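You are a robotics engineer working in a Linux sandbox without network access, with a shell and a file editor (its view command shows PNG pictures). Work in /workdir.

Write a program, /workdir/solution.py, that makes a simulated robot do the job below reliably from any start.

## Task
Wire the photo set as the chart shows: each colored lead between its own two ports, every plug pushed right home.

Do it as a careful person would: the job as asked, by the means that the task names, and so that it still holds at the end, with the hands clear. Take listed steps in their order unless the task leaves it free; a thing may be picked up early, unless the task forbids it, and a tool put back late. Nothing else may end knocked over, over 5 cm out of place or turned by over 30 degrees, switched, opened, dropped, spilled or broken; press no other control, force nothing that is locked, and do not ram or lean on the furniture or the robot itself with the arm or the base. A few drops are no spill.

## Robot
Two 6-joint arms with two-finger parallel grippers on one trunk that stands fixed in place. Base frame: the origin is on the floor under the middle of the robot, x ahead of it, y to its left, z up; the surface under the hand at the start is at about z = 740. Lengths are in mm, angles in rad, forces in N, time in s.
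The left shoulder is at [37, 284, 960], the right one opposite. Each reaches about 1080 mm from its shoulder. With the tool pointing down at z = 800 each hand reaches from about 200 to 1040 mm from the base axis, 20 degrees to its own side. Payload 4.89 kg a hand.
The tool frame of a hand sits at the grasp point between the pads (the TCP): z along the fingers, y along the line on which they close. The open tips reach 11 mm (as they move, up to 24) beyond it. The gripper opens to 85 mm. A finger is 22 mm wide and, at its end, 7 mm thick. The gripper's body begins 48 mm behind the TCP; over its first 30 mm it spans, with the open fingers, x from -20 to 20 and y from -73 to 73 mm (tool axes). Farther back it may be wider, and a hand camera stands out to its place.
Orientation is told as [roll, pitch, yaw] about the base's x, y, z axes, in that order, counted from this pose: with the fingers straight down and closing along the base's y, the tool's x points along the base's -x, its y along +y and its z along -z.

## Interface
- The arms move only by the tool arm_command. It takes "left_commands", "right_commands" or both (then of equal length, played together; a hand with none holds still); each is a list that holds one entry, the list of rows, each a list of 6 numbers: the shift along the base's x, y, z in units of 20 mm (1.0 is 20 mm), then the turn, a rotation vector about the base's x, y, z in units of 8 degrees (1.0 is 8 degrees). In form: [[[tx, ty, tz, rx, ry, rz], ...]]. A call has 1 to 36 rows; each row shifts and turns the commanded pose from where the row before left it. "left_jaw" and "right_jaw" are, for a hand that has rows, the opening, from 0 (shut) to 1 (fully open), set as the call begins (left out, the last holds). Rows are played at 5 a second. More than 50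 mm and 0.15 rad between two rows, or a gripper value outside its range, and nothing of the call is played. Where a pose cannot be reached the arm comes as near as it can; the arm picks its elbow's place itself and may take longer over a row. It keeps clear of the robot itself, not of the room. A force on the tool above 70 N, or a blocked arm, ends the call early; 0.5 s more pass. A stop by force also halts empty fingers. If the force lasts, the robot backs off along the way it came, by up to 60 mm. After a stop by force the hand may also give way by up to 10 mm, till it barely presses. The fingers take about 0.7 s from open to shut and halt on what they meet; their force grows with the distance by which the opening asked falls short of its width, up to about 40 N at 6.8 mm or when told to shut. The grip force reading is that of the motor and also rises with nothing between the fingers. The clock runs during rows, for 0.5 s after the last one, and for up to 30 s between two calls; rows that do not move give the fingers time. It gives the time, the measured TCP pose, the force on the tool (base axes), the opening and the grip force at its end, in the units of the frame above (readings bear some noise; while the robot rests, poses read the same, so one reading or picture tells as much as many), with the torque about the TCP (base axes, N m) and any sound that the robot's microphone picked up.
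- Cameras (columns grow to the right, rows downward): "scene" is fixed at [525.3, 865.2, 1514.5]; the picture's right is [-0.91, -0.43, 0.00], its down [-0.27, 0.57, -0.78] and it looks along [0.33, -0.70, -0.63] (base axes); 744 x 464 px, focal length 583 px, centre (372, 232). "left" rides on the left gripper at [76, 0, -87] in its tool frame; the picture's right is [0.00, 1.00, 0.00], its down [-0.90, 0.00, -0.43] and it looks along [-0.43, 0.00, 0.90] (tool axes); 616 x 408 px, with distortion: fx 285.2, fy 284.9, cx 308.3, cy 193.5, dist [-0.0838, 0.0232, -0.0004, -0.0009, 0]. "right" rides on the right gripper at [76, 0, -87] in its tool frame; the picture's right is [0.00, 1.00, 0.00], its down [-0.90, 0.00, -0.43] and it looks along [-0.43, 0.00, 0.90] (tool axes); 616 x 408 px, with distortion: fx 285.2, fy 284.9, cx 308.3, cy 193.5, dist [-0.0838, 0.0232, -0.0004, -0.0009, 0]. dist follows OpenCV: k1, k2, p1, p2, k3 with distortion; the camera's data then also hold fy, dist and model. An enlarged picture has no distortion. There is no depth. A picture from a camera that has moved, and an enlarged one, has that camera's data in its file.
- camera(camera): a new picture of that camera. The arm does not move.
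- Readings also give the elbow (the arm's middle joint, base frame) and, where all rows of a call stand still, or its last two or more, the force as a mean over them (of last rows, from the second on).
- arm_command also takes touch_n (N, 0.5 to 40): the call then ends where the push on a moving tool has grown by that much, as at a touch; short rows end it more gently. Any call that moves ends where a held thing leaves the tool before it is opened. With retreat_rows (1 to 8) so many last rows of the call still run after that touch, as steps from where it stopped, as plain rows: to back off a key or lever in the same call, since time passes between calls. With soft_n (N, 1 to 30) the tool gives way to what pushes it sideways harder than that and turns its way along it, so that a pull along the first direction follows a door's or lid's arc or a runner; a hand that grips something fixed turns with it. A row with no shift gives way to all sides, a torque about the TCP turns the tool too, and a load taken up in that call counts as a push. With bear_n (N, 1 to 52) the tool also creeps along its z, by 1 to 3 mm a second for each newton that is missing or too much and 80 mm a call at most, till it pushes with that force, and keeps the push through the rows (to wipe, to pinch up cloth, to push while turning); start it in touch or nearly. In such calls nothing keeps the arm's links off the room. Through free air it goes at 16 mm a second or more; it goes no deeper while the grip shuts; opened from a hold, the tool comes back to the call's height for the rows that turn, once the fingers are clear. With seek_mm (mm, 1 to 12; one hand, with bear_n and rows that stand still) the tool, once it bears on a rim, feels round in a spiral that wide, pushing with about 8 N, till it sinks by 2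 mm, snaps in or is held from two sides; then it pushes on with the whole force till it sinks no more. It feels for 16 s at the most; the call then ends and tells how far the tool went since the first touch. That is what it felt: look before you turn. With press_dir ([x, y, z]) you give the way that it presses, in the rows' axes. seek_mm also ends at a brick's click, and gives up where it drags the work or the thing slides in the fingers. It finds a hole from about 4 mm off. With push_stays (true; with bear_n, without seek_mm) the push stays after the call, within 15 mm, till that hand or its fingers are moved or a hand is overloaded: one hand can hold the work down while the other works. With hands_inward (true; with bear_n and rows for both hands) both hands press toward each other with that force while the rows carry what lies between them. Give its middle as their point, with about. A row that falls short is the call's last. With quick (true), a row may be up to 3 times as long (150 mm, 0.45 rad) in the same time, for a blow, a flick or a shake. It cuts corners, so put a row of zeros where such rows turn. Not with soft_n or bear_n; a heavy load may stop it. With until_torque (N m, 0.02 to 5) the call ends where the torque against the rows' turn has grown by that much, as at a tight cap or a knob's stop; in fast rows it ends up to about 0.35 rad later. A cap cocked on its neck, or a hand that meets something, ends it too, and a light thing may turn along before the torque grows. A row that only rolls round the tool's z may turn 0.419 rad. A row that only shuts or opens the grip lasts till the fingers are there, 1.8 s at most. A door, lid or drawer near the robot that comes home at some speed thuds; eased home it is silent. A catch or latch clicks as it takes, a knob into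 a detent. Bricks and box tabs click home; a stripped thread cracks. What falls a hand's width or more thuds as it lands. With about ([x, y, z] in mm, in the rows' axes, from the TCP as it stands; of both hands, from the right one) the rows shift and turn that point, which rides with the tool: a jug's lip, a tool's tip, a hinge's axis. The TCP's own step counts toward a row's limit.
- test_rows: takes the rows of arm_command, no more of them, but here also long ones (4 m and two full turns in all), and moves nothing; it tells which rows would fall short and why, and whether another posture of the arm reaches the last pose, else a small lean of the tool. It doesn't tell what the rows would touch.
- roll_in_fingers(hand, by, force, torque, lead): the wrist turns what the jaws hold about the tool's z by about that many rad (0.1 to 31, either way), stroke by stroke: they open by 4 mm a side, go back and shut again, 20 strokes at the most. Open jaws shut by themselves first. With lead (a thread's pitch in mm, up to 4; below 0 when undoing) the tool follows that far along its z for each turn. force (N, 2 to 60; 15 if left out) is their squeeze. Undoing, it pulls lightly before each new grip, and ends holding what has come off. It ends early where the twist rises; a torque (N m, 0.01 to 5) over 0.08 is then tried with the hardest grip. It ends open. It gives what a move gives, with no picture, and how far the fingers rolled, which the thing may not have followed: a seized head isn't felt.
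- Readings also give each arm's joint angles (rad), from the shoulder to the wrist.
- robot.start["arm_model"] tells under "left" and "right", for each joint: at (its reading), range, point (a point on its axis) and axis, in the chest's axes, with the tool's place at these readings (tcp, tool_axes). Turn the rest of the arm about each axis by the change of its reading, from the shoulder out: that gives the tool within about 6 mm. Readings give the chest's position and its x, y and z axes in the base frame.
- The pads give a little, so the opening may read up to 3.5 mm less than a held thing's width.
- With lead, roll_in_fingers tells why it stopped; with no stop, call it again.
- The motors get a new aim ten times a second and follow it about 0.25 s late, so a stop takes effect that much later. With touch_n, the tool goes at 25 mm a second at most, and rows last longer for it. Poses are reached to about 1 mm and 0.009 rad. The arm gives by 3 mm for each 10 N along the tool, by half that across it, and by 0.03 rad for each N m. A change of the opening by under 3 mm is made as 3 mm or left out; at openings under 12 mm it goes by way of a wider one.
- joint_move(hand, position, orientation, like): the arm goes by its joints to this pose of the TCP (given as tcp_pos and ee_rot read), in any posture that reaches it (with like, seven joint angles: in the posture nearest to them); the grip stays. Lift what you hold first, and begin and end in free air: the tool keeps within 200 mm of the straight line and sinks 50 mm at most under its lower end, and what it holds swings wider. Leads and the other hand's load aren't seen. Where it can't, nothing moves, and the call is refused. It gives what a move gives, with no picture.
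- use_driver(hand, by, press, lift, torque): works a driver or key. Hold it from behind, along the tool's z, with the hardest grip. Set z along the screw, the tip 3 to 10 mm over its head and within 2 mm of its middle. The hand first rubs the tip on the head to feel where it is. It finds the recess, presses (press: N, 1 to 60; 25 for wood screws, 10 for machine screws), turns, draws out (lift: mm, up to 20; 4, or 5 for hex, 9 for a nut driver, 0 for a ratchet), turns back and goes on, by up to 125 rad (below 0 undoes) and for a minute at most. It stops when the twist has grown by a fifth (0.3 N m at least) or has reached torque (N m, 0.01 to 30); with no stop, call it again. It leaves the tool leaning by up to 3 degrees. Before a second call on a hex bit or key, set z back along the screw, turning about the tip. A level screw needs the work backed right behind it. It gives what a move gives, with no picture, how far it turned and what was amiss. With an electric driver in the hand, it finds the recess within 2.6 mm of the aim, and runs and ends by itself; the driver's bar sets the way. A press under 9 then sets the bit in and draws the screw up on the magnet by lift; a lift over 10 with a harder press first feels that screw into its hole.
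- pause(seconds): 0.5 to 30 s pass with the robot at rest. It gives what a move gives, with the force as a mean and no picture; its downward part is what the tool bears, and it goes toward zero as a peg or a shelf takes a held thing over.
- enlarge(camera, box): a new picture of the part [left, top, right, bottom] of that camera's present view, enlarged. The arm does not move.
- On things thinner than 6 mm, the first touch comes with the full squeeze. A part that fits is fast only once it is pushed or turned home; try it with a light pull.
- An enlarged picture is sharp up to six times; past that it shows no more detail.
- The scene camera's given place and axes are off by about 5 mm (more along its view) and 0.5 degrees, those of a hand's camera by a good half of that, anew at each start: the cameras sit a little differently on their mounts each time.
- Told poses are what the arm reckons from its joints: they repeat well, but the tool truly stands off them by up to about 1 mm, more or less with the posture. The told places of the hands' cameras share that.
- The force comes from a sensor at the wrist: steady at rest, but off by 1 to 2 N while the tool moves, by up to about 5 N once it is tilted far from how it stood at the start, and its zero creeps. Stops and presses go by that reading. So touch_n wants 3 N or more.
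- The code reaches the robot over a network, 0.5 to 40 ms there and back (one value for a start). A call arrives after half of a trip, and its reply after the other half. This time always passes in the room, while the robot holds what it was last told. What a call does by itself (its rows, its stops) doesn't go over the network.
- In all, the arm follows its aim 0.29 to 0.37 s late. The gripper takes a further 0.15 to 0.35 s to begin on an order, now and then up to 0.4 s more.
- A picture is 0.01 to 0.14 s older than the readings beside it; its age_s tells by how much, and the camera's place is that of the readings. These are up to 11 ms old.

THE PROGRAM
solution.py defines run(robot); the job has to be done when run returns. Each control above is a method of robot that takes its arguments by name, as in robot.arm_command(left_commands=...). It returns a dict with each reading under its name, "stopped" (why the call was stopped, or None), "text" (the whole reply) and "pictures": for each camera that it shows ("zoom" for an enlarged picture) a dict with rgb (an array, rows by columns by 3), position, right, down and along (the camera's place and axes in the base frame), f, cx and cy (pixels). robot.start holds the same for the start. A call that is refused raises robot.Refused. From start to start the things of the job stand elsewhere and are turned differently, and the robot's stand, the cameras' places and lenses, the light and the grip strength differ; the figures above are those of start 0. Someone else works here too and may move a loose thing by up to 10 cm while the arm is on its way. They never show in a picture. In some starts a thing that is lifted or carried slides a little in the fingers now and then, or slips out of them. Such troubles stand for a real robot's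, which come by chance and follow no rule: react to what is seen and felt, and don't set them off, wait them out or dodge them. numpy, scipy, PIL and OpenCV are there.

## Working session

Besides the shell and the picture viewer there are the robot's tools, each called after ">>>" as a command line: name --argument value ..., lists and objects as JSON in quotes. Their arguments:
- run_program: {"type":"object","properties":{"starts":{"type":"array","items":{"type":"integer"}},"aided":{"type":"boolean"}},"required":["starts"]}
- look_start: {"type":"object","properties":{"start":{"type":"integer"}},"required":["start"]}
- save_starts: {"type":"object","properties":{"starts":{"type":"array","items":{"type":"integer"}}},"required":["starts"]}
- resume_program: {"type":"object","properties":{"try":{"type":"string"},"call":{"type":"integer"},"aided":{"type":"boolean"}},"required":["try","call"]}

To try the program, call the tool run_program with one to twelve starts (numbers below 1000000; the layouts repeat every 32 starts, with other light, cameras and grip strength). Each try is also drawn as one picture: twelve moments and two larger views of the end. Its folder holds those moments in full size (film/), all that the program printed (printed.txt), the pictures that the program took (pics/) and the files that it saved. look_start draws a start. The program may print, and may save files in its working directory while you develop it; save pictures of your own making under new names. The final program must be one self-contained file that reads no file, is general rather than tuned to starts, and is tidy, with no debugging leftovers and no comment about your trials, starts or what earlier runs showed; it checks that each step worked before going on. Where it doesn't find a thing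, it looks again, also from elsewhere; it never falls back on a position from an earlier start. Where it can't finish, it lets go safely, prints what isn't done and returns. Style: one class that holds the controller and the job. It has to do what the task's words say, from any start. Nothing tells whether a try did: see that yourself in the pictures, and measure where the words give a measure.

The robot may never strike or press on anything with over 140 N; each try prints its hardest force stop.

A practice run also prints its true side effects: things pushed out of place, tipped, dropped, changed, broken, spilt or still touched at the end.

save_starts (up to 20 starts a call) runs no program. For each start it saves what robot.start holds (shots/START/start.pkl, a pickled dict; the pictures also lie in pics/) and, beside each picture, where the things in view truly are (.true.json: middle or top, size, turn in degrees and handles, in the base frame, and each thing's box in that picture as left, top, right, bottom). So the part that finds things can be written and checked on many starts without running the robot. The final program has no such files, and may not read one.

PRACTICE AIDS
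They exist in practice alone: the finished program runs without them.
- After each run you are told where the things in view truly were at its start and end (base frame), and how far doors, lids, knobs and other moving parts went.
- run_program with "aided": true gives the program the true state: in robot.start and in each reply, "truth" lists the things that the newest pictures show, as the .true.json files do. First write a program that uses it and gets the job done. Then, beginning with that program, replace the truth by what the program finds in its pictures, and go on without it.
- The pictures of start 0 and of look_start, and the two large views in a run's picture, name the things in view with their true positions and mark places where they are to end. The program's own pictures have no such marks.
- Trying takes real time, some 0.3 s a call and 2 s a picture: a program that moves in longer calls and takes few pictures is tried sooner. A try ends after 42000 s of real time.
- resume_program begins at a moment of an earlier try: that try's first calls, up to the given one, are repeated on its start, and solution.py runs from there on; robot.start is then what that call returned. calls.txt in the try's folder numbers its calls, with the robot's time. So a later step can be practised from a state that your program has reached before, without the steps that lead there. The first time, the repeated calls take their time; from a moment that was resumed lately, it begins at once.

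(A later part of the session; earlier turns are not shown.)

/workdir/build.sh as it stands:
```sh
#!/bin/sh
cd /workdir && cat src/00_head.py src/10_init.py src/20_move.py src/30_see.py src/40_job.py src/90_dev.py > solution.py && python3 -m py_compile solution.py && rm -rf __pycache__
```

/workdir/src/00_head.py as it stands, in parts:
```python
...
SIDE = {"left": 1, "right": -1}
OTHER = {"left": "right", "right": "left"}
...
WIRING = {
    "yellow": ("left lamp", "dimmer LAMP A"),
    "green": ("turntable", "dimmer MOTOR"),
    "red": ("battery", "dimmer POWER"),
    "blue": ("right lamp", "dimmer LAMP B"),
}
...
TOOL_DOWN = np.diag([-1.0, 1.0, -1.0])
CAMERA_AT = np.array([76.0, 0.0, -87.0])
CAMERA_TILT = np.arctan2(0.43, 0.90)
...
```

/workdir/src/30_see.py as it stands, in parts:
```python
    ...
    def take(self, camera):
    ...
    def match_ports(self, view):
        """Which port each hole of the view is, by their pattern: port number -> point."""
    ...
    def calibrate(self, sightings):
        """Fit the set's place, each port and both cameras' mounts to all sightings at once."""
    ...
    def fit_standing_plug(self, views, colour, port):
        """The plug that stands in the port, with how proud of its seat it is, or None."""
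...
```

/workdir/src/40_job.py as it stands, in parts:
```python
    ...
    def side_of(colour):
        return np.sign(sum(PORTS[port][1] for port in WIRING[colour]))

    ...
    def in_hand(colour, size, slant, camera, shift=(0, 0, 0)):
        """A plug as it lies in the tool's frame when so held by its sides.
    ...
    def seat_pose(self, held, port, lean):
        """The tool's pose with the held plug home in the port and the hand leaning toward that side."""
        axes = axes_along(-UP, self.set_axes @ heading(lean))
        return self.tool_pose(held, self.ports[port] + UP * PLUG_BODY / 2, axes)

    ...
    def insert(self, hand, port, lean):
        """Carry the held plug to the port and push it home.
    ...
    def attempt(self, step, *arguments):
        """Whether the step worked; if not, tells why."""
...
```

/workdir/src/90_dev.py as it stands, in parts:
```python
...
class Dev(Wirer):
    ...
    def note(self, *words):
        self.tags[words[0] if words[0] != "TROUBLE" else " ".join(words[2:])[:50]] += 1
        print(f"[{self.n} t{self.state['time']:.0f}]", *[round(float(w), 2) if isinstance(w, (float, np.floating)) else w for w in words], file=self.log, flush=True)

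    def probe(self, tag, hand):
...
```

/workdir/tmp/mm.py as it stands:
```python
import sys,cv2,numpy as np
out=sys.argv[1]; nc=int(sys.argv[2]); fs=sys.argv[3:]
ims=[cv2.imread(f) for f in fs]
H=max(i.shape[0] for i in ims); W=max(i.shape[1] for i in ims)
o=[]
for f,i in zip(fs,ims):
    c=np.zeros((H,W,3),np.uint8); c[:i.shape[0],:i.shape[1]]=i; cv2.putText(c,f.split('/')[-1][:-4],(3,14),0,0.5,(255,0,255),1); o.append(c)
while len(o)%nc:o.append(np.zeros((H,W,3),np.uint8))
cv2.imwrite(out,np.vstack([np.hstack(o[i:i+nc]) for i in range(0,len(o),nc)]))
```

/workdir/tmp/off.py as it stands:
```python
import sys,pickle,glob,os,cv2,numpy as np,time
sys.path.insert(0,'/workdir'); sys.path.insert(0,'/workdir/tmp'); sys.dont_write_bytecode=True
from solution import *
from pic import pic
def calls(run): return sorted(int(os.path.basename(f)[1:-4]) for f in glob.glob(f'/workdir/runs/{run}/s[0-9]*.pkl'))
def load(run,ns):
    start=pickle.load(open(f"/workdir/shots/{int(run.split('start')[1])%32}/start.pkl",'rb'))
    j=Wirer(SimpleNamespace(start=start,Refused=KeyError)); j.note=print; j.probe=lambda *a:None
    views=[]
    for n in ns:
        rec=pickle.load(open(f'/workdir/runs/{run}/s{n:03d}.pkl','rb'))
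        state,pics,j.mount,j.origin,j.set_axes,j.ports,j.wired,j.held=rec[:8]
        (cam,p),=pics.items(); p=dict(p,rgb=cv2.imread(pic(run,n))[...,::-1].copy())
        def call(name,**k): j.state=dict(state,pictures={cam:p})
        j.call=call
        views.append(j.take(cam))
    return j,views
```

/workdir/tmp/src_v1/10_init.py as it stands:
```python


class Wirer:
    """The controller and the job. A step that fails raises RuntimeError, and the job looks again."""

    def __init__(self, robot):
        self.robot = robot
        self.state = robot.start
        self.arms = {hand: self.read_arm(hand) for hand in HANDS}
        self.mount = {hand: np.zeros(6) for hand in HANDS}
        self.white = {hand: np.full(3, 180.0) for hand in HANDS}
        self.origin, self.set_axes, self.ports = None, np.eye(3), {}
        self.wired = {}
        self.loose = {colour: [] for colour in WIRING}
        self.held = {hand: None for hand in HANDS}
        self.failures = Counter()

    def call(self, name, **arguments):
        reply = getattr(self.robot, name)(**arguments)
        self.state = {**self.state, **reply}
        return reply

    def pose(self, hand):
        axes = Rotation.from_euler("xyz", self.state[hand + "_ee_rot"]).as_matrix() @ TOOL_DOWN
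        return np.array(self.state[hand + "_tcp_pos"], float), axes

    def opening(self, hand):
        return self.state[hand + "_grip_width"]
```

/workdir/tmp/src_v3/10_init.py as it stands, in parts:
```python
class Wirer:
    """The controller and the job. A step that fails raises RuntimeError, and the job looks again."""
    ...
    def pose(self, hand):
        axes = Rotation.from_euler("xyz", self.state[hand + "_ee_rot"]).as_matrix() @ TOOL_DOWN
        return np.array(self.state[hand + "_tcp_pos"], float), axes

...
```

```bash
cd /workdir && cat tmp/pic.py && ls runs/023_start322 && ls runs/023_start322/pics | grep png | tail -8 && ls runs/023_start330/pics | grep png | tail -3 && head -5 runs/023_start322/calls.txt && grep -n "snap" runs/023_start322/calls.txt | cut -c1-250
```

```text
import sys,glob,os
def pic(run,n):
    S=sorted(int(os.path.basename(f)[1:-4]) for f in glob.glob(f'/workdir/runs/{run}/s[0-9]*.pkl'))
    P=sorted((f for f in glob.glob(f'/workdir/runs/{run}/pics/*.png') if not os.path.basename(f).startswith('000_')),key=lambda f:int(os.path.basename(f).split('_')[0]))
    k=max(i for i,s in enumerate(S) if s<=n)
    return P[k]
if __name__=='__main__': print(*[pic(sys.argv[1],int(n)) for n in sys.argv[2:]])
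calls.txt
film
film.png
pics
printed.txt
solution.py
466_right.png
469_right.png
492_left.png
494_left.png
496_left.png
500_right.png
502_right.png
504_right.png
561_right.png
563_right.png
565_right.png
1 2.1 s arm_command
2 4.9 s arm_command
3 4.9 s camera
4 7.2 s arm_command
5 7.2 s camera
```

```bash
cd /workdir && python3 - <<'EOF'
import cv2,json,numpy as np,glob
def crop(run,name,pt,half=45):
    im=cv2.imread(f'runs/{run}/pics/{name}.png'); c=json.load(open(f'runs/{run}/pics/{name}.json'))
    d=np.array(pt)-c['position']; x,y,z=(d@np.array(c[k]) for k in ('right','down','along'))
    u=cv2.projectPoints(np.array([[x,y,z]]),np.zeros(3),np.zeros(3),np.array([[c['f'],0,c['cx']],[0,c.get('fy',c['f']),c['cy']],[0,0,1]]),np.array(c['dist']))[0].ravel()
    return cv2.resize(cv2.getRectSubPix(im,(2*half,2*half),tuple(map(float,u))),(408,408),interpolation=cv2.INTER_CUBIC)
r='023_start322'
top=np.hstack([crop(r,n,(947,170,790)) for n in ('492_left','494_left','496_left')]+[cv2.imread(f'runs/{r}/pics/492_left.png')])
r2='023_start330'
bot=np.hstack([cv2.imread(f'runs/{r}/pics/494_left.png'),cv2.imread(f'runs/{r2}/pics/561_right.png'),crop(r2,'563_right',(915,-270,790)),np.zeros((408,200,3),np.uint8)])
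cv2.imwrite('tmp/v.png',np.vstack([top,bot]))
EOF
awk '{printf "%s:%s:%s ", $1, $2, substr($4,1,1)}' runs/023_start322/calls.txt | fold -w 200 | sed -n 7,20p
```

```text
.5:a 114:287.9:a 115:287.9:c 116:290.4:a 117:292.5:a 118:294.5:a 119:297.6:a 120:302.4:a 121:305.0:a 122:307.7:a 123:312.1:a 124:313.4:a 125:315.1:a 126:316.4:a 127:317.6:a 128:318.9:a 129:320.1:a 130
:321.4:a 131:323.0:a 132:324.9:a 133:327.1:a 134:331.1:a 135:334.9:a 136:338.7:a 137:338.8:c 138:341.5:a 139:341.6:c 140:345.8:a 141:345.9:c 142:351.7:a 143:351.7:c 144:354.9:a 145:355.0:c 146:358.1:a
 147:358.1:c 148:364.9:a 149:369.2:a 150:369.2:c 151:371.7:a 152:373.8:a 153:376.0:a 154:379.0:a 155:387.3:a 156:395.0:a 157:396.2:a 158:398.0:a 159:399.3:a 160:400.5:a 161:401.8:a 162:403.0:a 163:404
.3:a 164:405.5:a 165:406.8:a 166:408.1:a 167:409.7:a 168:411.6:a 169:413.4:a 170:414.7:a 171:415.9:a 172:417.2:a 173:418.4:a 174:419.7:a 175:420.9:a 176:422.2:a 177:423.9:a 178:425.7:a 179:427.8:a 180
:429.0:a 181:430.3:a 182:431.5:a 183:432.8:a 184:434.0:a 185:435.3:a 186:436.6:a 187:437.8:a 188:439.1:a 189:440.3:a 190:442.0:a 191:443.6:a 192:445.9:a 193:452.5:a 194:455.0:a 195:455.0:c 196:457.7:a
 197:457.7:c 198:462.0:a 199:462.0:c 200:467.4:a 201:467.4:c 202:470.5:a 203:470.5:c 204:473.6:a 205:473.6:c 206:480.1:a 207:484.4:a 208:484.5:c 209:487.0:a 210:489.1:a 211:491.1:a 212:494.1:a 213:501
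.1:a 214:507.3:a 215:508.6:a 216:510.3:a 217:511.6:a 218:512.9:a 219:514.1:a 220:515.4:a 221:516.6:a 222:517.9:a 223:519.1:a 224:520.8:a 225:522.8:a 226:525.3:a 227:531.8:a 228:534.4:a 229:538.5:a 230
:538.6:c 231:542.1:a 232:542.2:c 233:546.4:a 234:546.5:c 235:556.0:a 236:556.0:c 237:559.1:a 238:559.1:c 239:562.2:a 240:562.3:c 241:576.8:a 242:581.3:a 243:581.4:c 244:583.7:a 245:585.7:a 246:587.8:a
 247:590.8:a 248:596.7:a 249:600.5:a 250:605.3:a 251:606.6:a 252:608.3:a 253:609.6:a 254:610.9:a 255:612.1:a 256:613.4:a 257:614.6:a 258:615.9:a 259:617.1:a 260:618.8:a 261:620.8:a 262:623.3:a 263:629
.7:a 264:633.4:a 265:636.1:a 266:636.1:c 267:638.4:a 268:638.4:c 269:641.9:a 270:641.9:c 271:645.7:a 272:650.0:a 273:650.1:c 274:652.5:a 275:652.5:c 276:654.0:a 277:654.0:c 278:656.0:a 279:656.1:c 280
:658.9:a 281:658.9:c 282:663.2:a 283:663.2:c 284:669.5:a 285:669.5:c 286:672.6:a 287:672.6:c 288:675.7:a 289:675.7:c 290:688.2:a 291:692.8:a 292:692.8:c 293:695.0:a 294:697.1:a 295:699.0:a 296:701.6:a
 297:703.5:a 298:712.5:a 299:713.7:a 300:715.5:a 301:716.7:a 302:718.0:a 303:719.2:a 304:720.5:a 305:721.8:a 306:723.0:a 307:724.3:a 308:725.9:a 309:727.8:a 310:730.0:a 311:737.7:a 312:738.8:a 313:738
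.8:c 314:741.5:a 315:741.5:c 316:746.0:a 317:746.0:c 318:752.0:a 319:752.0:c 320:755.1:a 321:755.2:c 322:758.2:a 323:758.3:c 324:770.3:a 325:775.0:a 326:775.0:c 327:777.5:a 328:779.6:a 329:781.5:a 330
:784.5:a 331:791.3:a 332:797.7:a 333:799.0:a 334:800.7:a 335:802.0:a 336:803.2:a 337:804.5:a 338:805.8:a 339:807.0:a 340:808.3:a 341:809.5:a 342:811.2:a 343:813.0:a 344:815.3:a 345:822.3:a 346:826.0:a
```

View /workdir/tmp/v.png

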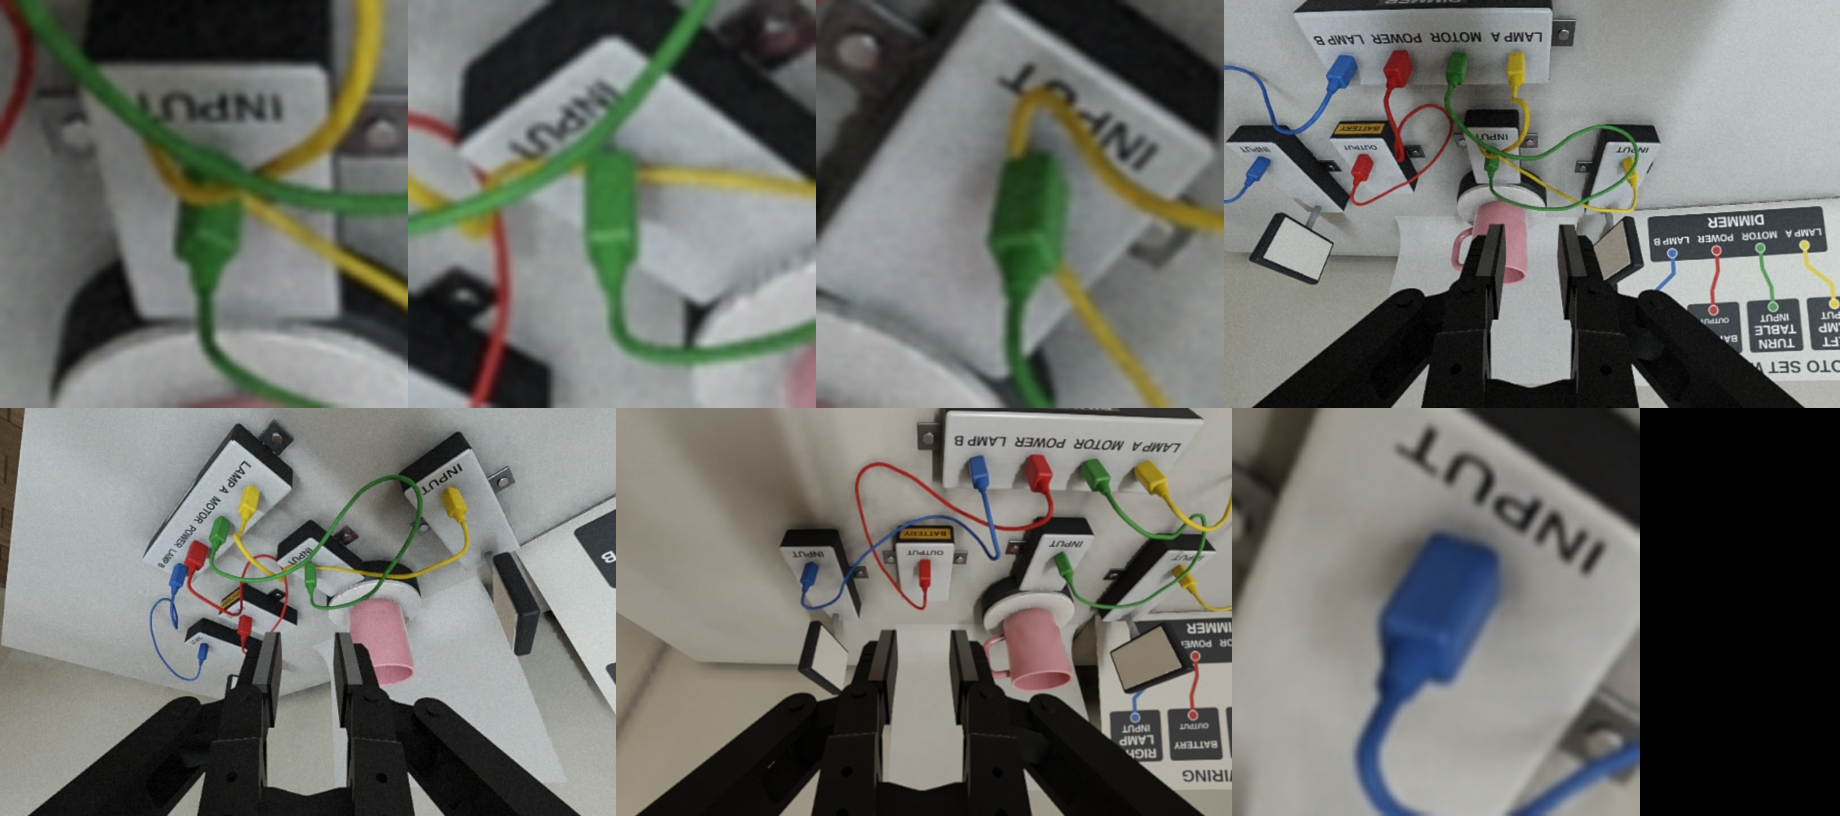

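```bash
cd /workdir && cat > tmp/fp.py <<'EOF'
# pictures of a final-build run by call number
import sys,glob,os
def cams(run): return [int(l.split()[0]) for l in open(f'/workdir/runs/{run}/calls.txt') if l.split()[-1]=='camera']
def fpic(run,n):
    P=sorted((f for f in glob.glob(f'/workdir/runs/{run}/pics/*.png') if not os.path.basename(f).startswith('000_')),key=lambda f:int(os.path.basename(f).split('_')[0]))
    S=cams(run); assert len(S)==len(P),(len(S),len(P))
    return P[max(i for i,s in enumerate(S) if s<=n)]
if __name__=='__main__':
    if len(sys.argv)==2: print(cams(sys.argv[1]))
    else: print(*[fpic(sys.argv[1],int(n)) for n in sys.argv[2:]])
EOF
python3 tmp/fp.py 023_start322; python3 tmp/mm.py tmp/v.png 3 $(python3 tmp/fp.py 023_start322 112 137 141 145 195 199)
```

```text
[3, 5, 7, 10, 12, 14, 17, 19, 21, 23, 25, 27, 29, 41, 43, 45, 47, 49, 51, 54, 74, 76, 78, 80, 82, 84, 87, 100, 102, 104, 106, 108, 110, 115, 137, 139, 141, 143, 145, 147, 150, 195, 197, 199, 201, 203, 205, 208, 230, 232, 234, 236, 238, 240, 243, 266, 268, 270, 273, 275, 277, 279, 281, 283, 285, 287, 289, 292, 313, 315, 317, 319, 321, 323, 326, 347, 349, 351, 353, 355, 357, 361, 382, 384, 386, 388, 390, 392, 394, 406, 408, 410, 412, 414, 416, 419, 441, 443, 445, 448, 450, 452]
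```

View /workdir/tmp/v.png

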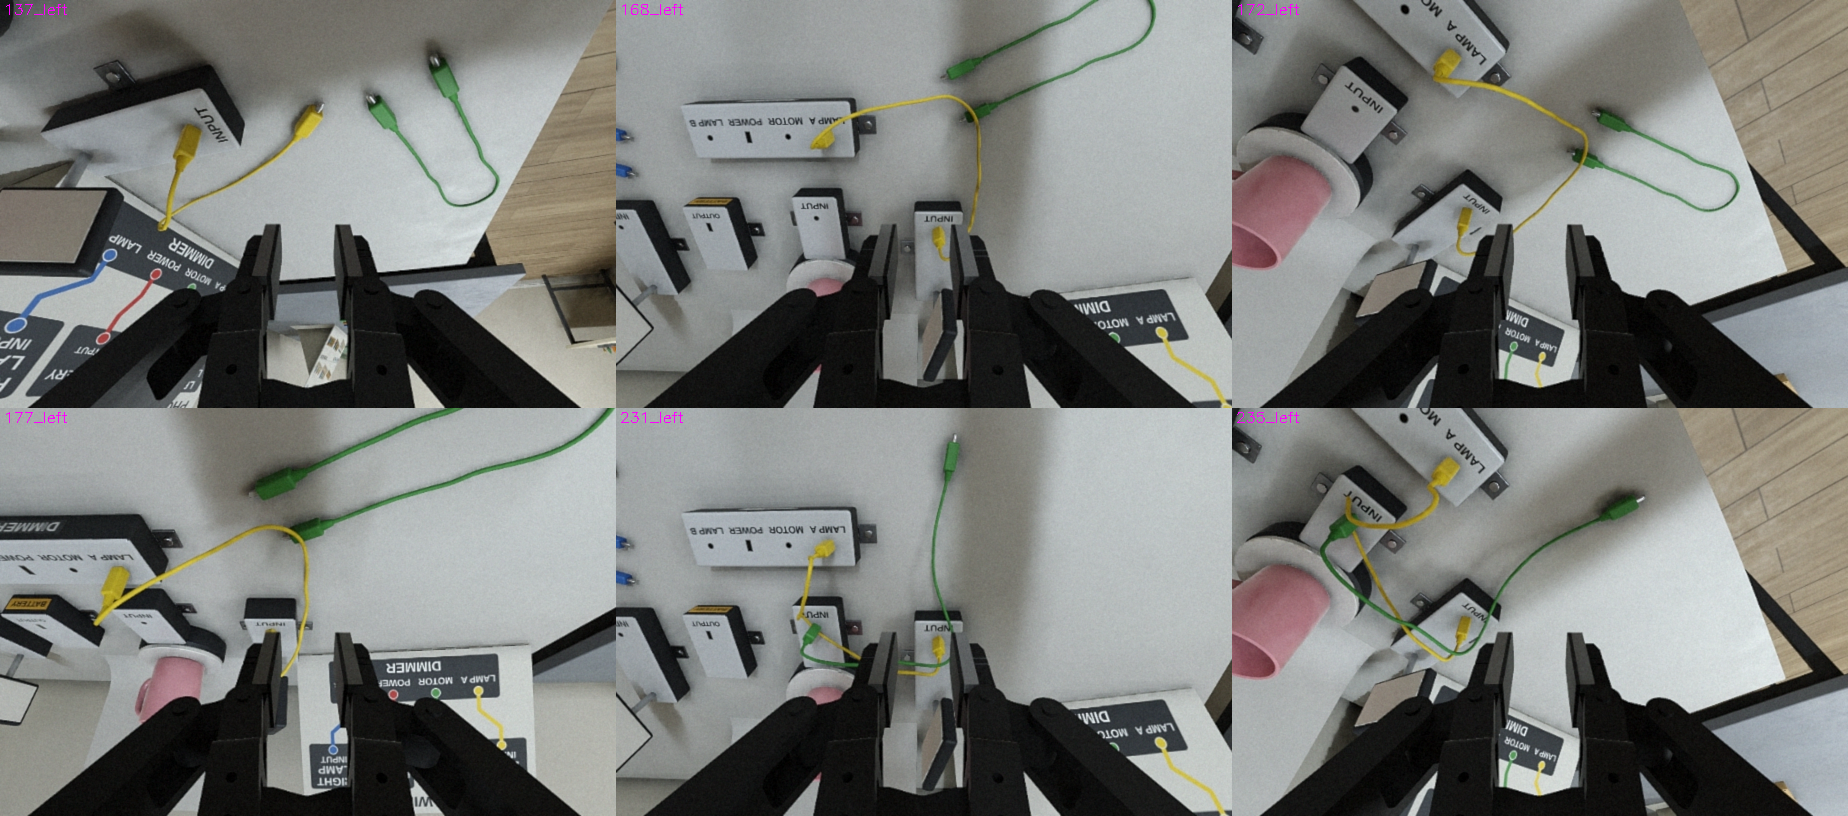

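```bash
cd /workdir && ./build.sh && python3 - <<'EOF'
import glob,re,numpy as np,collections
d=collections.defaultdict(list); fit=[]
for f in sorted(glob.glob('runs/01[89]_*/log.txt')+glob.glob('runs/02[12]_*/log.txt')):
    for l in open(f):
        m=re.search(r'check (.*) True (\S+) (\S+)',l)
        if m:
            if m[2]=='None': print(f,l.strip()); continue
            d[m[1]].append(float(m[2])); fit.append(float(m[3]))
            if abs(float(m[2]))>1.3: print(f,l.strip())
for k,v in d.items(): print(k,len(v),np.mean(v).round(2),np.std(v).round(2),min(v),max(v))
print(np.percentile(fit,[0,1,5,50]))
EOF
cp tmp/final_v1.py solution.py; cat tmp/resume.py; cat exp.sh
```

```text
runs/018_start1/log.txt [282 t658] check turntable True -2.0 0.91
runs/018_start1/log.txt [324 t741] check turntable True -1.62 0.9
runs/018_start2/log.txt [497 t1251] check battery True -1.82 0.91
runs/018_start22/log.txt [710 t1645] check dimmer LAMP B True -1.68 0.88
runs/018_start22/log.txt [738 t1710] check dimmer LAMP B True -1.65 0.88
runs/018_start22/log.txt [767 t1778] check dimmer LAMP B True -1.86 0.87
runs/018_start22/log.txt [795 t1842] check dimmer LAMP B True -1.85 0.87
runs/018_start22/log.txt [823 t1905] check dimmer LAMP B True -1.98 0.87
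runs/018_start22/log.txt [851 t1968] check dimmer LAMP B True -1.73 0.87
runs/018_start22/log.txt [879 t2034] check dimmer LAMP B True -1.71 0.88
runs/018_start22/log.txt [907 t2099] check dimmer LAMP B True -1.66 0.88
runs/018_start22/log.txt [928 t2149] check dimmer LAMP A True 1.44 0.94
runs/018_start22/log.txt [935 t2163] check dimmer LAMP B True -1.78 0.88
runs/018_start22/log.txt [963 t2228] check dimmer LAMP B True -1.86 0.88
runs/018_start22/log.txt [989 t2286] check dimmer LAMP B True -1.8 0.88
runs/018_start22/log.txt [1130 t2640] check dimmer LAMP B True -1.62 0.88
runs/018_start22/log.txt [1156 t2699] check dimmer LAMP B True -1.69 0.87
runs/018_start22/log.txt [1182 t2757] check dimmer LAMP B True -1.58 0.87
runs/018_start22/log.txt [1208 t2816] check dimmer LAMP B True -1.63 0.87
runs/018_start22/log.txt [1234 t2876] check dimmer LAMP B True -1.5 0.88
runs/018_start22/log.txt [1248 t2903] check dimmer LAMP B True -1.85 0.87
runs/018_start25/log.txt [318 t766] check dimmer LAMP A True 1.32 0.94
runs/018_start29/log.txt [265 t652] check dimmer LAMP B True 1.55 0.91
runs/019_start17/log.txt [306 t746] check dimmer LAMP A True 1.51 0.93
runs/019_start17/log.txt [313 t760] check dimmer POWER True -1.96 0.93
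runs/019_start17/log.txt [313 t760] check dimmer LAMP B True -1.75 0.92
runs/019_start21/log.txt [310 t792] check dimmer LAMP A True 1.44 0.93
runs/019_start22/log.txt [337 t858] check battery True -1.44 0.92
runs/019_start22/log.txt [337 t858] check dimmer POWER True -1.89 0.92
runs/019_start22/log.txt [337 t858] check dimmer LAMP B True -1.4 0.91
runs/019_start25/log.txt [335 t836] check dimmer LAMP A True 1.31 0.94
runs/019_start3/log.txt [204 t501] check dimmer LAMP A True 1.56 0.94
runs/019_start30/log.txt [563 t1441] check left lamp True 1.35 0.91
runs/019_start30/log.txt [692 t1720] check dimmer MOTOR True 1.31 0.91
runs/019_start30/log.txt [995 t2380] check left lamp True 1.61 0.93
runs/021_start103/log.txt [286 t680] check turntable True -2.09 0.87
runs/021_start103/log.txt [286 t680] check dimmer MOTOR True -1.58 0.88
runs/021_start103/log.txt [293 t693] check dimmer LAMP B True 1.33 0.92
runs/021_start106/log.txt [405 t1012] check dimmer LAMP B True 2.02 0.92
runs/021_start108/log.txt [300 t755] check left lamp True 1.32 0.91
runs/021_start108/log.txt [300 t755] check dimmer LAMP A True 1.88 0.95
runs/021_start108/log.txt [333 t830] check left lamp True 1.33 0.91
runs/021_start108/log.txt [333 t830] check dimmer LAMP A True 1.69 0.94
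runs/021_start108/log.txt [340 t843] check dimmer POWER True -1.35 0.91
runs/021_start108/log.txt [370 t916] check left lamp True 1.42 0.91
runs/021_start108/log.txt [370 t916] check dimmer LAMP A True 1.83 0.94
runs/021_start108/log.txt [402 t990] check dimmer LAMP A True 1.52 0.94
runs/021_start108/log.txt [530 t1300] check dimmer LAMP A True 1.46 0.95
runs/021_start114/log.txt [308 t733] check turntable True -1.38 0.85
runs/022_start115/log.txt [416 t985] check battery True -1.31 0.93
runs/022_start115/log.txt [508 t1221] check dimmer POWER True -1.31 0.91
runs/022_start120/log.txt [307 t695] check dimmer POWER True 1.62 0.92
runs/022_start120/log.txt [307 t695] check dimmer LAMP B True 2.43 0.89
runs/022_start125/log.txt [345 t829] check right lamp True -1.54 0.9
runs/022_start98/log.txt [257 t606] check left lamp True 1.74 0.9
runs/022_start98/log.txt [257 t606] check dimmer LAMP A True 2.19 0.93
runs/022_start98/log.txt [257 t606] check dimmer MOTOR True 1.54 0.93
runs/022_start98/log.txt [436 t1010] check left lamp True 1.65 0.9
runs/022_start98/log.txt [436 t1010] check dimmer LAMP A True 2.11 0.88
runs/022_start98/log.txt [436 t1010] check dimmer MOTOR True 1.6 0.93
left lamp 123 0.54 0.52 -0.95 1.74
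dimmer LAMP A 105 0.79 0.61 -0.82 2.19
turntable 80 -0.23 0.57 -2.09 0.72
dimmer MOTOR 80 0.35 0.69 -1.58 1.6
battery 74 -0.26 0.54 -1.82 0.88
dimmer POWER 65 -0.44 0.74 -1.96 1.62
right lamp 73 0.0 0.49 -1.54 1.04
dimmer LAMP B 66 -0.5 1.04 -1.98 2.43
[0.62 0.84 0.87 0.92]


def resumed(robot, folder, call):
    start = pickle.load(open(f"/workdir/shots/{int(folder.split('start')[1]) % 32}/start.pkl", "rb"))
    state, pics, mount, origin, set_axes, ports, wired, held, *more = pickle.load(open(f"/workdir/runs/{folder}/s{call:03d}.pkl", "rb"))
    class R:
        Refused = robot.Refused
        def __getattr__(s, k): return getattr(robot, k)
    r = R(); r.start = dict(start, **({"truth": []} if "truth" in robot.start else {}))
    job = Dev(r)
    job.state = state; job.mount = mount; job.origin = origin; job.set_axes = set_axes; job.ports = ports; job.wired = wired; job.held = held; job.n = call
    if more: job.standing, job.loose, job.cords, job.failures = more
    return job

#!/bin/sh
cd /workdir && cat src/00_head.py src/10_init.py src/20_move.py src/30_see.py src/40_job.py src/90_dev.py tmp/resume.py tmp/exp.py > solution.py && python3 -m py_compile solution.py && rm -rf __pycache__
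```

>>> save_starts --starts '[322]'

```text
shots/322: start.pkl, pics/000_scene.true.json, pics/000_right.true.json, pics/000_left.true.json
```

```bash
cd /workdir && ./build.sh && cat runs/023_start322/pics/003_left.json 2>/dev/null | head -c 600; ls runs/023_start322/pics | head -12; cat > tmp/fstate.py <<'EOF'
import sys,json; sys.path.insert(0,'/workdir/tmp')
from off import *
from fp import cams,fpic
def fview(j,run,n):
    f=fpic(run,n); cam=f.split('_')[-1][:-4]
    p=dict(json.load(open(f[:-4]+'.json')),rgb=cv2.imread(f)[...,::-1].copy())
    ax=np.column_stack([p['right'],p['down'],p['along']]); s,c=np.sin(CAMERA_TILT),np.cos(CAMERA_TILT)
    tool=ax@np.column_stack([(0,1,0),(-c,0,-s),(-s,0,c)]).T
    def call(name,**k):
        j.state=dict(j.state,pictures={cam:p},**{cam+'_tcp_pos':p['position']-tool@CAMERA_AT,cam+'_ee_rot':Rotation.from_matrix(tool@TOOL_DOWN).as_euler('xyz'),cam+'_grip_width':85 if n<20 else 25,
          OTHER[cam]+'_tcp_pos':[520,430*SIDE[OTHER[cam]],1020]})
    j.call=call
    return j.take(cam)
def fload(run):
    st=int(run.split('start')[1]); d=f'/workdir/shots/{st}' if os.path.exists(f'/workdir/shots/{st}') else f'/workdir/shots/{st%32}'
    j=Wirer(SimpleNamespace(start=pickle.load(open(d+'/start.pkl','rb')),Refused=KeyError)); j.note=print; j.probe=lambda *a:None
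    vs=[fview(j,run,n) for n in cams(run)[:6]]
    j.calibrate([(v,m) for v in vs if (m:=j.match_ports(v))])
    return j
if __name__=='__main__':
    run=sys.argv[1]; j=fload(run); print(j.origin)
    pickle.dump((j.mount,j.origin,j.set_axes,j.ports),open(f'/workdir/tmp/{run}.pkl','wb'))
    vs=[fview(j,run,n) for n in cams(run)[-6:]]
    for col,ports in WIRING.items():
        for p in ports:
            q=j.fit_standing_plug(vs[:3] if j.side_of(col)>0 else vs[3:],col,p); print(p,q and (round(q.proud,2),round(q.fit,2)))
EOF
python3 tmp/fstate.py 023_start322
```

```text
{"position": [669.0, 31.5, 1096.5], "right": [0.0041, 1.0, 0.0015], "down": [0.7267, -0.0041, 0.6869], "along": [0.6869, -0.0017, -0.7267], "f": 285.2, "cx": 308.3, "cy": 193.5, "fy": 284.9, "dist": [-0.0838, 0.0232, -0.0004, -0.0009, 0], "model": "radial", "age_s": 0.111}000_left.json
000_left.png
000_right.json
000_right.png
000_scene.json
000_scene.png
003_left.json
003_left.png
006_left.json
006_left.png
008_left.json
008_left.png
[838.27 131.09 739.88]
left lamp (np.float64(0.21), np.float64(0.92))
dimmer LAMP A (np.float64(0.87), np.float64(0.94))
turntable (np.float64(0.66), np.float64(0.9))
dimmer MOTOR (np.float64(0.62), np.float64(0.89))
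battery (np.float64(-0.35), np.float64(0.91))
dimmer POWER (np.float64(-0.96), np.float64(0.93))
right lamp (np.float64(0.56), np.float64(0.95))
dimmer LAMP B (np.float64(0.54), np.float64(0.93))
```

```bash
cd /workdir && cat > tmp/exp.py <<'EOF'

def fresumed(robot, run, wired, cls=Dev):
    start = pickle.load(open(f"/workdir/shots/{int(run.split('start')[1])}/start.pkl", "rb"))
    class R:
        Refused = robot.Refused
        def __getattr__(s, k): return getattr(robot, k)
    r = R(); r.start = dict(start, **({"truth": []} if "truth" in robot.start else {}))
    job = cls(r)
    job.state = {**start, **robot.start}
    job.mount, job.origin, job.set_axes, job.ports = pickle.load(open(f"/workdir/tmp/{run}.pkl", "rb"))
    job.wired = wired
    return job


class Exp(Dev):
    def press(self, hand, seat, unloaded, limit, entered):
        nudge = self.nudge
        def spy(hand, step, rows=1):
            if rows == 3:
                self.probe("loaded", hand)
            reply, force = nudge(hand, step, rows)
            if rows == 3:
                self.note("unloaded", self.pose(hand)[0][2] - seat[2], force - unloaded)
                self.probe("unloaded", hand)
            return reply, force
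        self.nudge = spy
        try:
            return super().press(hand, seat, unloaded, limit, entered)
        finally:
            self.nudge = nudge


def run(robot):
    job = fresumed(robot, "023_start322", {"left lamp": "yellow", "dimmer LAMP A": "yellow"}, Exp)
    job.attempt(job.wire_plug, "green")
    job.attempt(job.check_ports)
EOF
./exp.sh
```

```text
(no output)
```

>>> resume_program --try "runs/023_start322" --call 135 --aided true

```text
start 322: the program ran to its end; ended at 438 s after 50 calls; force stops 0; side effects: none; picture: runs/025_start322/film.png
truly, at the start (base frame, mm): yellow lead middle [895.0, 420.0, 742.0]; yellow plug middle [843.0, 294.0, 746.0], turned 169.0 degrees; yellow plug middle [896.0, 284.0, 746.0], turned 169.0 degrees; green lead middle [738.0, 480.0, 742.0]; green plug middle [770.0, 348.0, 746.0], turned -155.0 degrees; green plug middle [819.0, 371.0, 746.0], turned -155.0 degrees; red lead middle [719.0, -209.0, 742.0]; red plug middle [697.0, -75.0, 746.0], turned -2.0 degrees; red plug middle [751.0, -77.0, 746.0], turned -2.0 degrees; blue lead middle [823.0, -230.0, 742.0]; blue plug middle [838.0, -95.0, 746.0], turned -18.0 degrees; blue plug middle [889.0, -111.0, 746.0], turned -18.0 degrees
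truly, at the end (base frame, mm): yellow lead middle [899.0, 251.0, 813.0]; yellow plug middle [838.0, 202.0, 784.0], turned -83.0 degrees; yellow plug middle [965.0, 330.0, 784.0], turned 121.0 degrees; green lead middle [923.0, 295.0, 797.0]; green plug middle [747.0, 341.0, 746.0], turned 65.0 degrees; green plug middle [947.0, 170.0, 784.0], turned 142.0 degrees; red lead middle [719.0, -209.0, 742.0]; red plug middle [697.0, -75.0, 746.0], turned -2.0 degrees; red plug middle [751.0, -77.0, 746.0], turned -2.0 degrees; blue lead middle [823.0, -230.0, 742.0]; blue plug middle [838.0, -95.0, 746.0], turned -18.0 degrees; blue plug middle [889.0, -111.0, 746.0], turned -18.0 degrees; sample mug middle [1083.0, 153.0, 830.0], turned -70.0 degrees
```

```bash
cd /workdir && cut -c1-200 runs/025_start322/log.txt; ls runs/025_start322/pics/*.png | tr '\n' ' '; python3 - <<'EOF'
import glob,re,numpy as np
S=[];A=[]
for f in sorted(glob.glob('runs/019_*/log.txt')+glob.glob('runs/02[12]_*/log.txt')):
    for l in open(f):
        if ' press ' in l and 'snap' in l:
            a,b=l.split('snap'); pts=[tuple(map(float,x.split(':'))) for x in a.split()[-1:]+b.split()]
            S.append(pts[0][1])
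            if len(pts)>1: A.append((pts[-2][0]-pts[-1][0],pts[-1][1]-pts[-2][1],pts[-1][0]))
print(len(S),np.percentile(S,[0,5,25,50,75,95,99,100]))
A=np.array(A); print(np.percentile(A,[0,1,5,25,50,75,95,99,100],axis=0).round(1))
EOF
```

```text
[12 t358]   loose green [-71. 223.   7.] dir -65 tilt [1. 1.] (13.0, 13.0) fit 0.91 True [0.38 2.06 1.66 1.3  6.  ]
[12 t358]   truth err [-0.39  1.96  0.64] tilt 0
[12 t358]   loose green [-23. 246.   7.] dir -66 tilt [2. 2.] (13.0, 13.0) fit 0.89 True [0.48 3.33 7.41 3.57 6.  ]
[12 t358]   truth err [-0.69  1.62  0.62] tilt 0
[12 t358] plan turntable ('green', 'left', 38, 1) open 31.0 lean 232.5 cost 1.1 0.66
[15 t368] close [817.16 375.97 746.38] [ 0.8  -0.98 -0.07] [0.01 0.05 0.01] fit 0.97 True
[18 t375] grip 12.9 28.7 [ 0.82  0.   -0.23]
[22 t394]   truth hover off(plug axes) [2.59 0.49 0.3 ] tilt 1 yaw 142.0
[31 t406] press [-0.21 -0.55] 9.8:2 8.7:6 7.2:11 6.0:14 1.5:15 snap 1.4:20 1.2:27
[32 t406]   truth loaded off(plug axes) [ 2.   -0.09  0.35] tilt 0 yaw 142.0
[33 t408] unloaded 1.17 [ 0.2 -0.3 -0.2]
[34 t408]   truth unloaded off(plug axes) [ 2.   -0.03  0.35] tilt 0 yaw 142.0
[43 t427] check left lamp True 0.28 0.92
[43 t427] check dimmer LAMP A True 1.38 0.92
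[43 t427] check turntable True -0.46 0.9
[43 t427] check dimmer MOTOR False None None
[50 t438] check battery False None None
[50 t438] check dimmer POWER False None None
[50 t438] check right lamp False None None
[50 t438] check dimmer LAMP B False None None
runs/025_start322/pics/169_left.png runs/025_start322/pics/171_left.png runs/025_start322/pics/173_left.png runs/025_start322/pics/176_left.png runs/025_start322/pics/178_left.png runs/025_start322/pics/180_left.png runs/025_start322/pics/183_left.png runs/025_start322/pics/192_left.png runs/025_start322/pics/202_left.png runs/025_start322/pics/204_left.png runs/025_start322/pics/210_left.png runs/025_start322/pics/212_left.png runs/025_start322/pics/214_left.png runs/025_start322/pics/217_right.png runs/025_start322/pics/219_right.png runs/025_start322/pics/221_right.png 259 [ 7.  8. 11. 15. 17. 22. 23. 35.]
[[-0.1  2.  -4.3]
 [-0.1  3.  -2.4]
 [ 0.   3.  -1.4]
 [ 0.   6.  -0.2]
 [ 0.1  7.   0.4]
 [ 0.1  7.   1.1]
 [ 0.3  9.   2.3]
 [ 0.6 10.   3.5]
 [ 1.  10.   5.8]]
```

```bash
cd /workdir && python3 - <<'EOF'
s=open('tmp/exp.py').read()
s=s[:s.index('def run(robot)')]+'''def run(robot):
    job = fresumed(robot, "023_start322", {"left lamp": "yellow", "dimmer LAMP A": "yellow"}, Exp)
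    job.held["left"] = job.in_hand("green", (13.0, 13.0), 38, 1)
    job.held["left"].centre -= (0.8, 0, -0.2)
    job.note(job.pose("left")[0] - job.seat_pose(job.held["left"], "turntable", np.radians(232.5))[0])
    job.travel_, job.travel = job.travel, lambda *a, **k: setattr(job, "travel", job.travel_)
    job.attempt(job.insert, "left", "turntable", np.radians(232.5))
    job.attempt(job.check_ports)
'''
open('tmp/exp.py','w').write(s)
EOF
./exp.sh
```

```text
(no output)
```

>>> resume_program --try "runs/023_start322" --call 156 --aided true

```text
start 322: the program crashed; ended at 395 s after 0 calls; force stops 0; side effects: set green lead b is still touched; set yellow lead is still touched; picture: runs/026_start322/film.png
truly, at the start (base frame, mm): yellow lead middle [895.0, 420.0, 742.0]; yellow plug middle [843.0, 294.0, 746.0], turned 169.0 degrees; yellow plug middle [896.0, 284.0, 746.0], turned 169.0 degrees; green lead middle [738.0, 480.0, 742.0]; green plug middle [770.0, 348.0, 746.0], turned -155.0 degrees; green plug middle [819.0, 371.0, 746.0], turned -155.0 degrees; red lead middle [719.0, -209.0, 742.0]; red plug middle [697.0, -75.0, 746.0], turned -2.0 degrees; red plug middle [751.0, -77.0, 746.0], turned -2.0 degrees; blue lead middle [823.0, -230.0, 742.0]; blue plug middle [838.0, -95.0, 746.0], turned -18.0 degrees; blue plug middle [889.0, -111.0, 746.0], turned -18.0 degrees
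truly, at the end (base frame, mm): yellow lead middle [922.0, 225.0, 840.0]; yellow plug middle [838.0, 202.0, 784.0], turned -83.0 degrees; yellow plug middle [965.0, 330.0, 784.0], turned 121.0 degrees; green lead middle [912.0, 292.0, 809.0]; green plug middle [741.0, 341.0, 746.0], turned 70.0 degrees; green plug middle [947.0, 170.0, 821.0], turned 142.0 degrees; red lead middle [719.0, -209.0, 742.0]; red plug middle [697.0, -75.0, 746.0], turned -2.0 degrees; red plug middle [751.0, -77.0, 746.0], turned -2.0 degrees; blue lead middle [823.0, -230.0, 742.0]; blue plug middle [838.0, -95.0, 746.0], turned -18.0 degrees; sample mug middle [1083.0, 153.0, 830.0], turned -70.0 degrees
Traceback (most recent call last):
  File "solution.py", line 1429, in run
    job.note(job.pose("left")[0] - job.seat_pose(job.held["left"], "turntable", np.radians(232.5))[0])
    ~~~~~~~~^^^^^^^^^^^^^^^^^^^^^^^^^^^^^^^^^^^^^^^^^^^^^^^^^^^^^^^^^^^^^^^^^^^^^^^^^^^^^^^^^^^^^^^^^^
  File "solution.py", line 1344, in note
    self.tags[words[0] if words[0] != "TROUBLE" else " ".join(words[2:])[:50]] += 1
                          ^^^^^^^^^^^^^^^^^^^^^
ValueError: The truth value of an array with more than one element is ambiguous. Use a.any() or a.all()
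```

```bash
cd /workdir && R=$(ls -d runs/*_start322 | tail -1); echo $R; cut -c1-200 $R/log.txt | grep -v "False None"; python3 tmp/mm.py tmp/v.png 3 $(ls $R/pics/*_left.png | head -3)
```

```text
runs/026_start322ls: cannot access 'runs/026_start322/pics/*_left.png': No such file or directory
Traceback (most recent call last):
  File "/workdir/tmp/mm.py", line 4, in <module>
    H=max(i.shape[0] for i in ims); W=max(i.shape[1] for i in ims)
ValueError: max() iterable argument is empty
```

View /workdir/tmp/v.png

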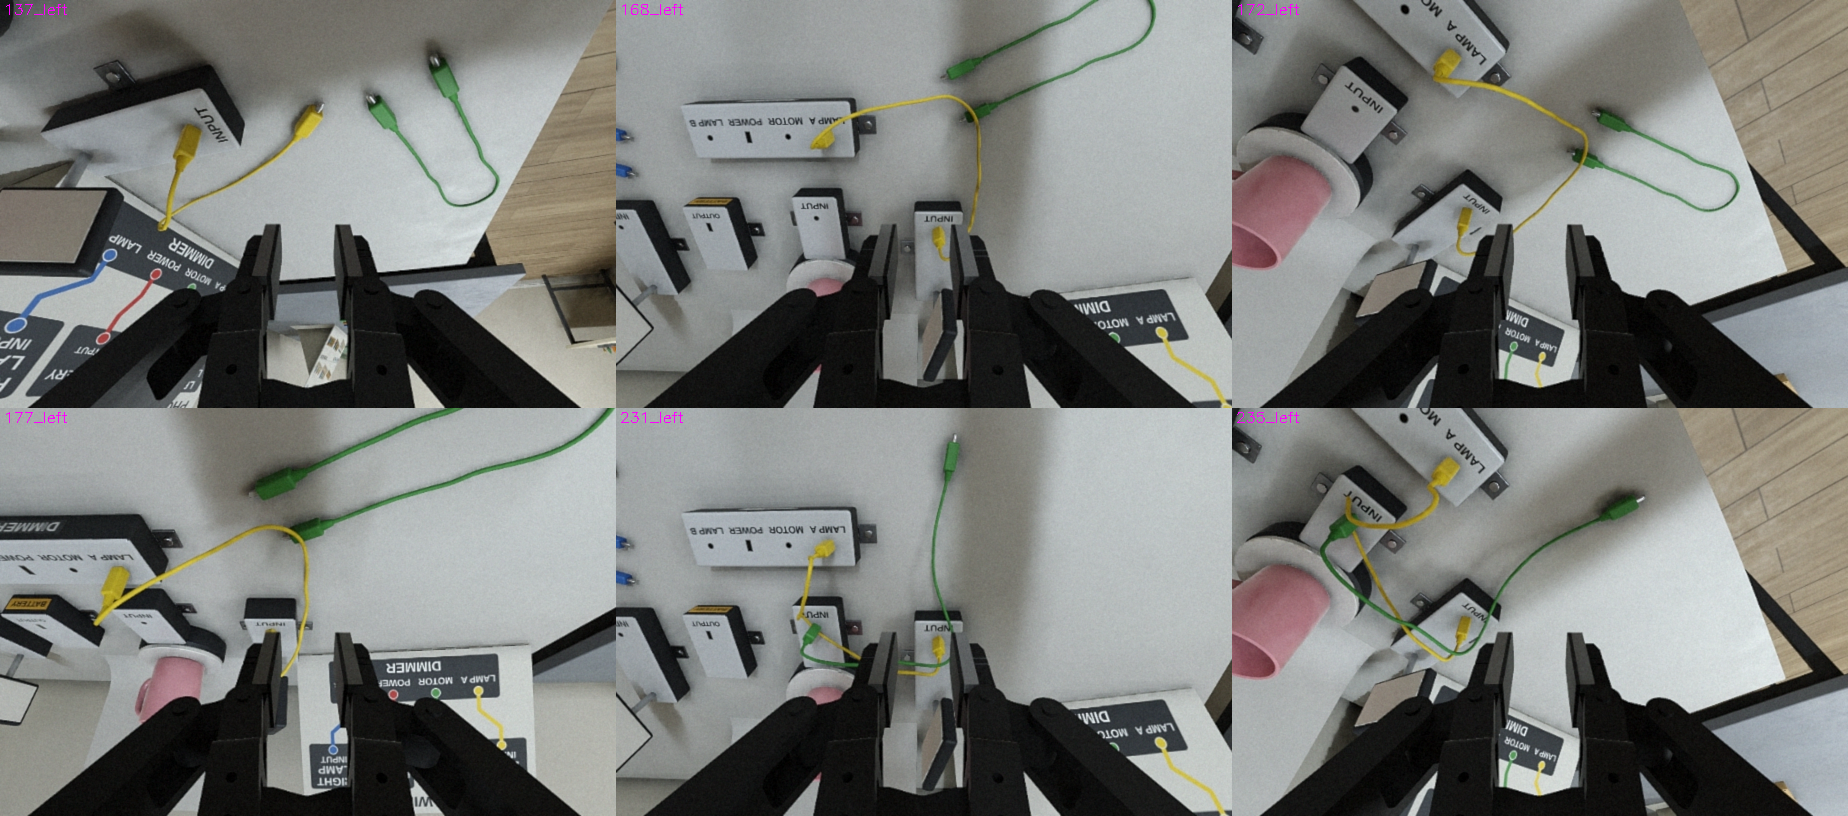

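```bash
cd /workdir && sed -i 's/job.note(job.pose/job.note("at", job.pose/' tmp/exp.py && ./exp.sh
```

```text
(no output)
```

>>> resume_program --try "runs/023_start322" --call 156 --aided true

```text
start 322: the program ran to its end; ended at 444 s after 31 calls; force stops 0; side effects: none; picture: runs/027_start322/film.png
truly, at the start (base frame, mm): yellow lead middle [895.0, 420.0, 742.0]; yellow plug middle [843.0, 294.0, 746.0], turned 169.0 degrees; yellow plug middle [896.0, 284.0, 746.0], turned 169.0 degrees; green lead middle [738.0, 480.0, 742.0]; green plug middle [770.0, 348.0, 746.0], turned -155.0 degrees; green plug middle [819.0, 371.0, 746.0], turned -155.0 degrees; red lead middle [719.0, -209.0, 742.0]; red plug middle [697.0, -75.0, 746.0], turned -2.0 degrees; red plug middle [751.0, -77.0, 746.0], turned -2.0 degrees; blue lead middle [823.0, -230.0, 742.0]; blue plug middle [838.0, -95.0, 746.0], turned -18.0 degrees; blue plug middle [889.0, -111.0, 746.0], turned -18.0 degrees
truly, at the end (base frame, mm): yellow lead middle [924.0, 220.0, 822.0]; yellow plug middle [838.0, 202.0, 784.0], turned -83.0 degrees; yellow plug middle [965.0, 330.0, 784.0], turned 121.0 degrees; green lead middle [912.0, 295.0, 799.0]; green plug middle [741.0, 341.0, 746.0], turned 68.0 degrees; green plug middle [946.0, 171.0, 786.0], turned 143.0 degrees; red lead middle [719.0, -209.0, 742.0]; red plug middle [697.0, -75.0, 746.0], turned -2.0 degrees; red plug middle [751.0, -77.0, 746.0], turned -2.0 degrees; blue lead middle [823.0, -230.0, 742.0]; blue plug middle [838.0, -95.0, 746.0], turned -18.0 degrees; blue plug middle [889.0, -111.0, 746.0], turned -18.0 degrees; sample mug middle [1083.0, 153.0, 830.0], turned -70.0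 degrees
```

```bash
cd /workdir && R=$(ls -d runs/*_start322 | tail -1); echo $R; cut -c1-200 $R/log.txt | grep -v "False None"; python3 tmp/mm.py tmp/v.png 3 $(ls $R/pics/*_left.png | head -3)
```

```text
runs/027_start322
[0 t395] at [-0.13  0.03 40.78]
[1 t395]   truth hover off(plug axes) [3.47 0.17 0.71] tilt 1 yaw 142.0
[3 t398]   call 5 None stopped in row 1 (left hand): the force on the tool changed by as much as was asked; the c
[12 t410] press [0.17 0.03] 12.0:4 10.4:8 9.2:11 8.0:16 6.0:19 5.9:25 5.6:28 4.9:31 snap 5.0:35
[13 t410]   truth loaded off(plug axes) [ 3.71 -0.04  0.94] tilt 0 yaw 142.0
[14 t411] unloaded 5.38 [-2.9  1.7 -0.1]
[15 t411]   truth unloaded off(plug axes) [ 4.09 -0.12  0.8 ] tilt 0 yaw 143.0
[24 t431] check left lamp True -0.07 0.92
[24 t431] check dimmer LAMP A True 0.66 0.93
[24 t431] check turntable True 0.79 0.93
```

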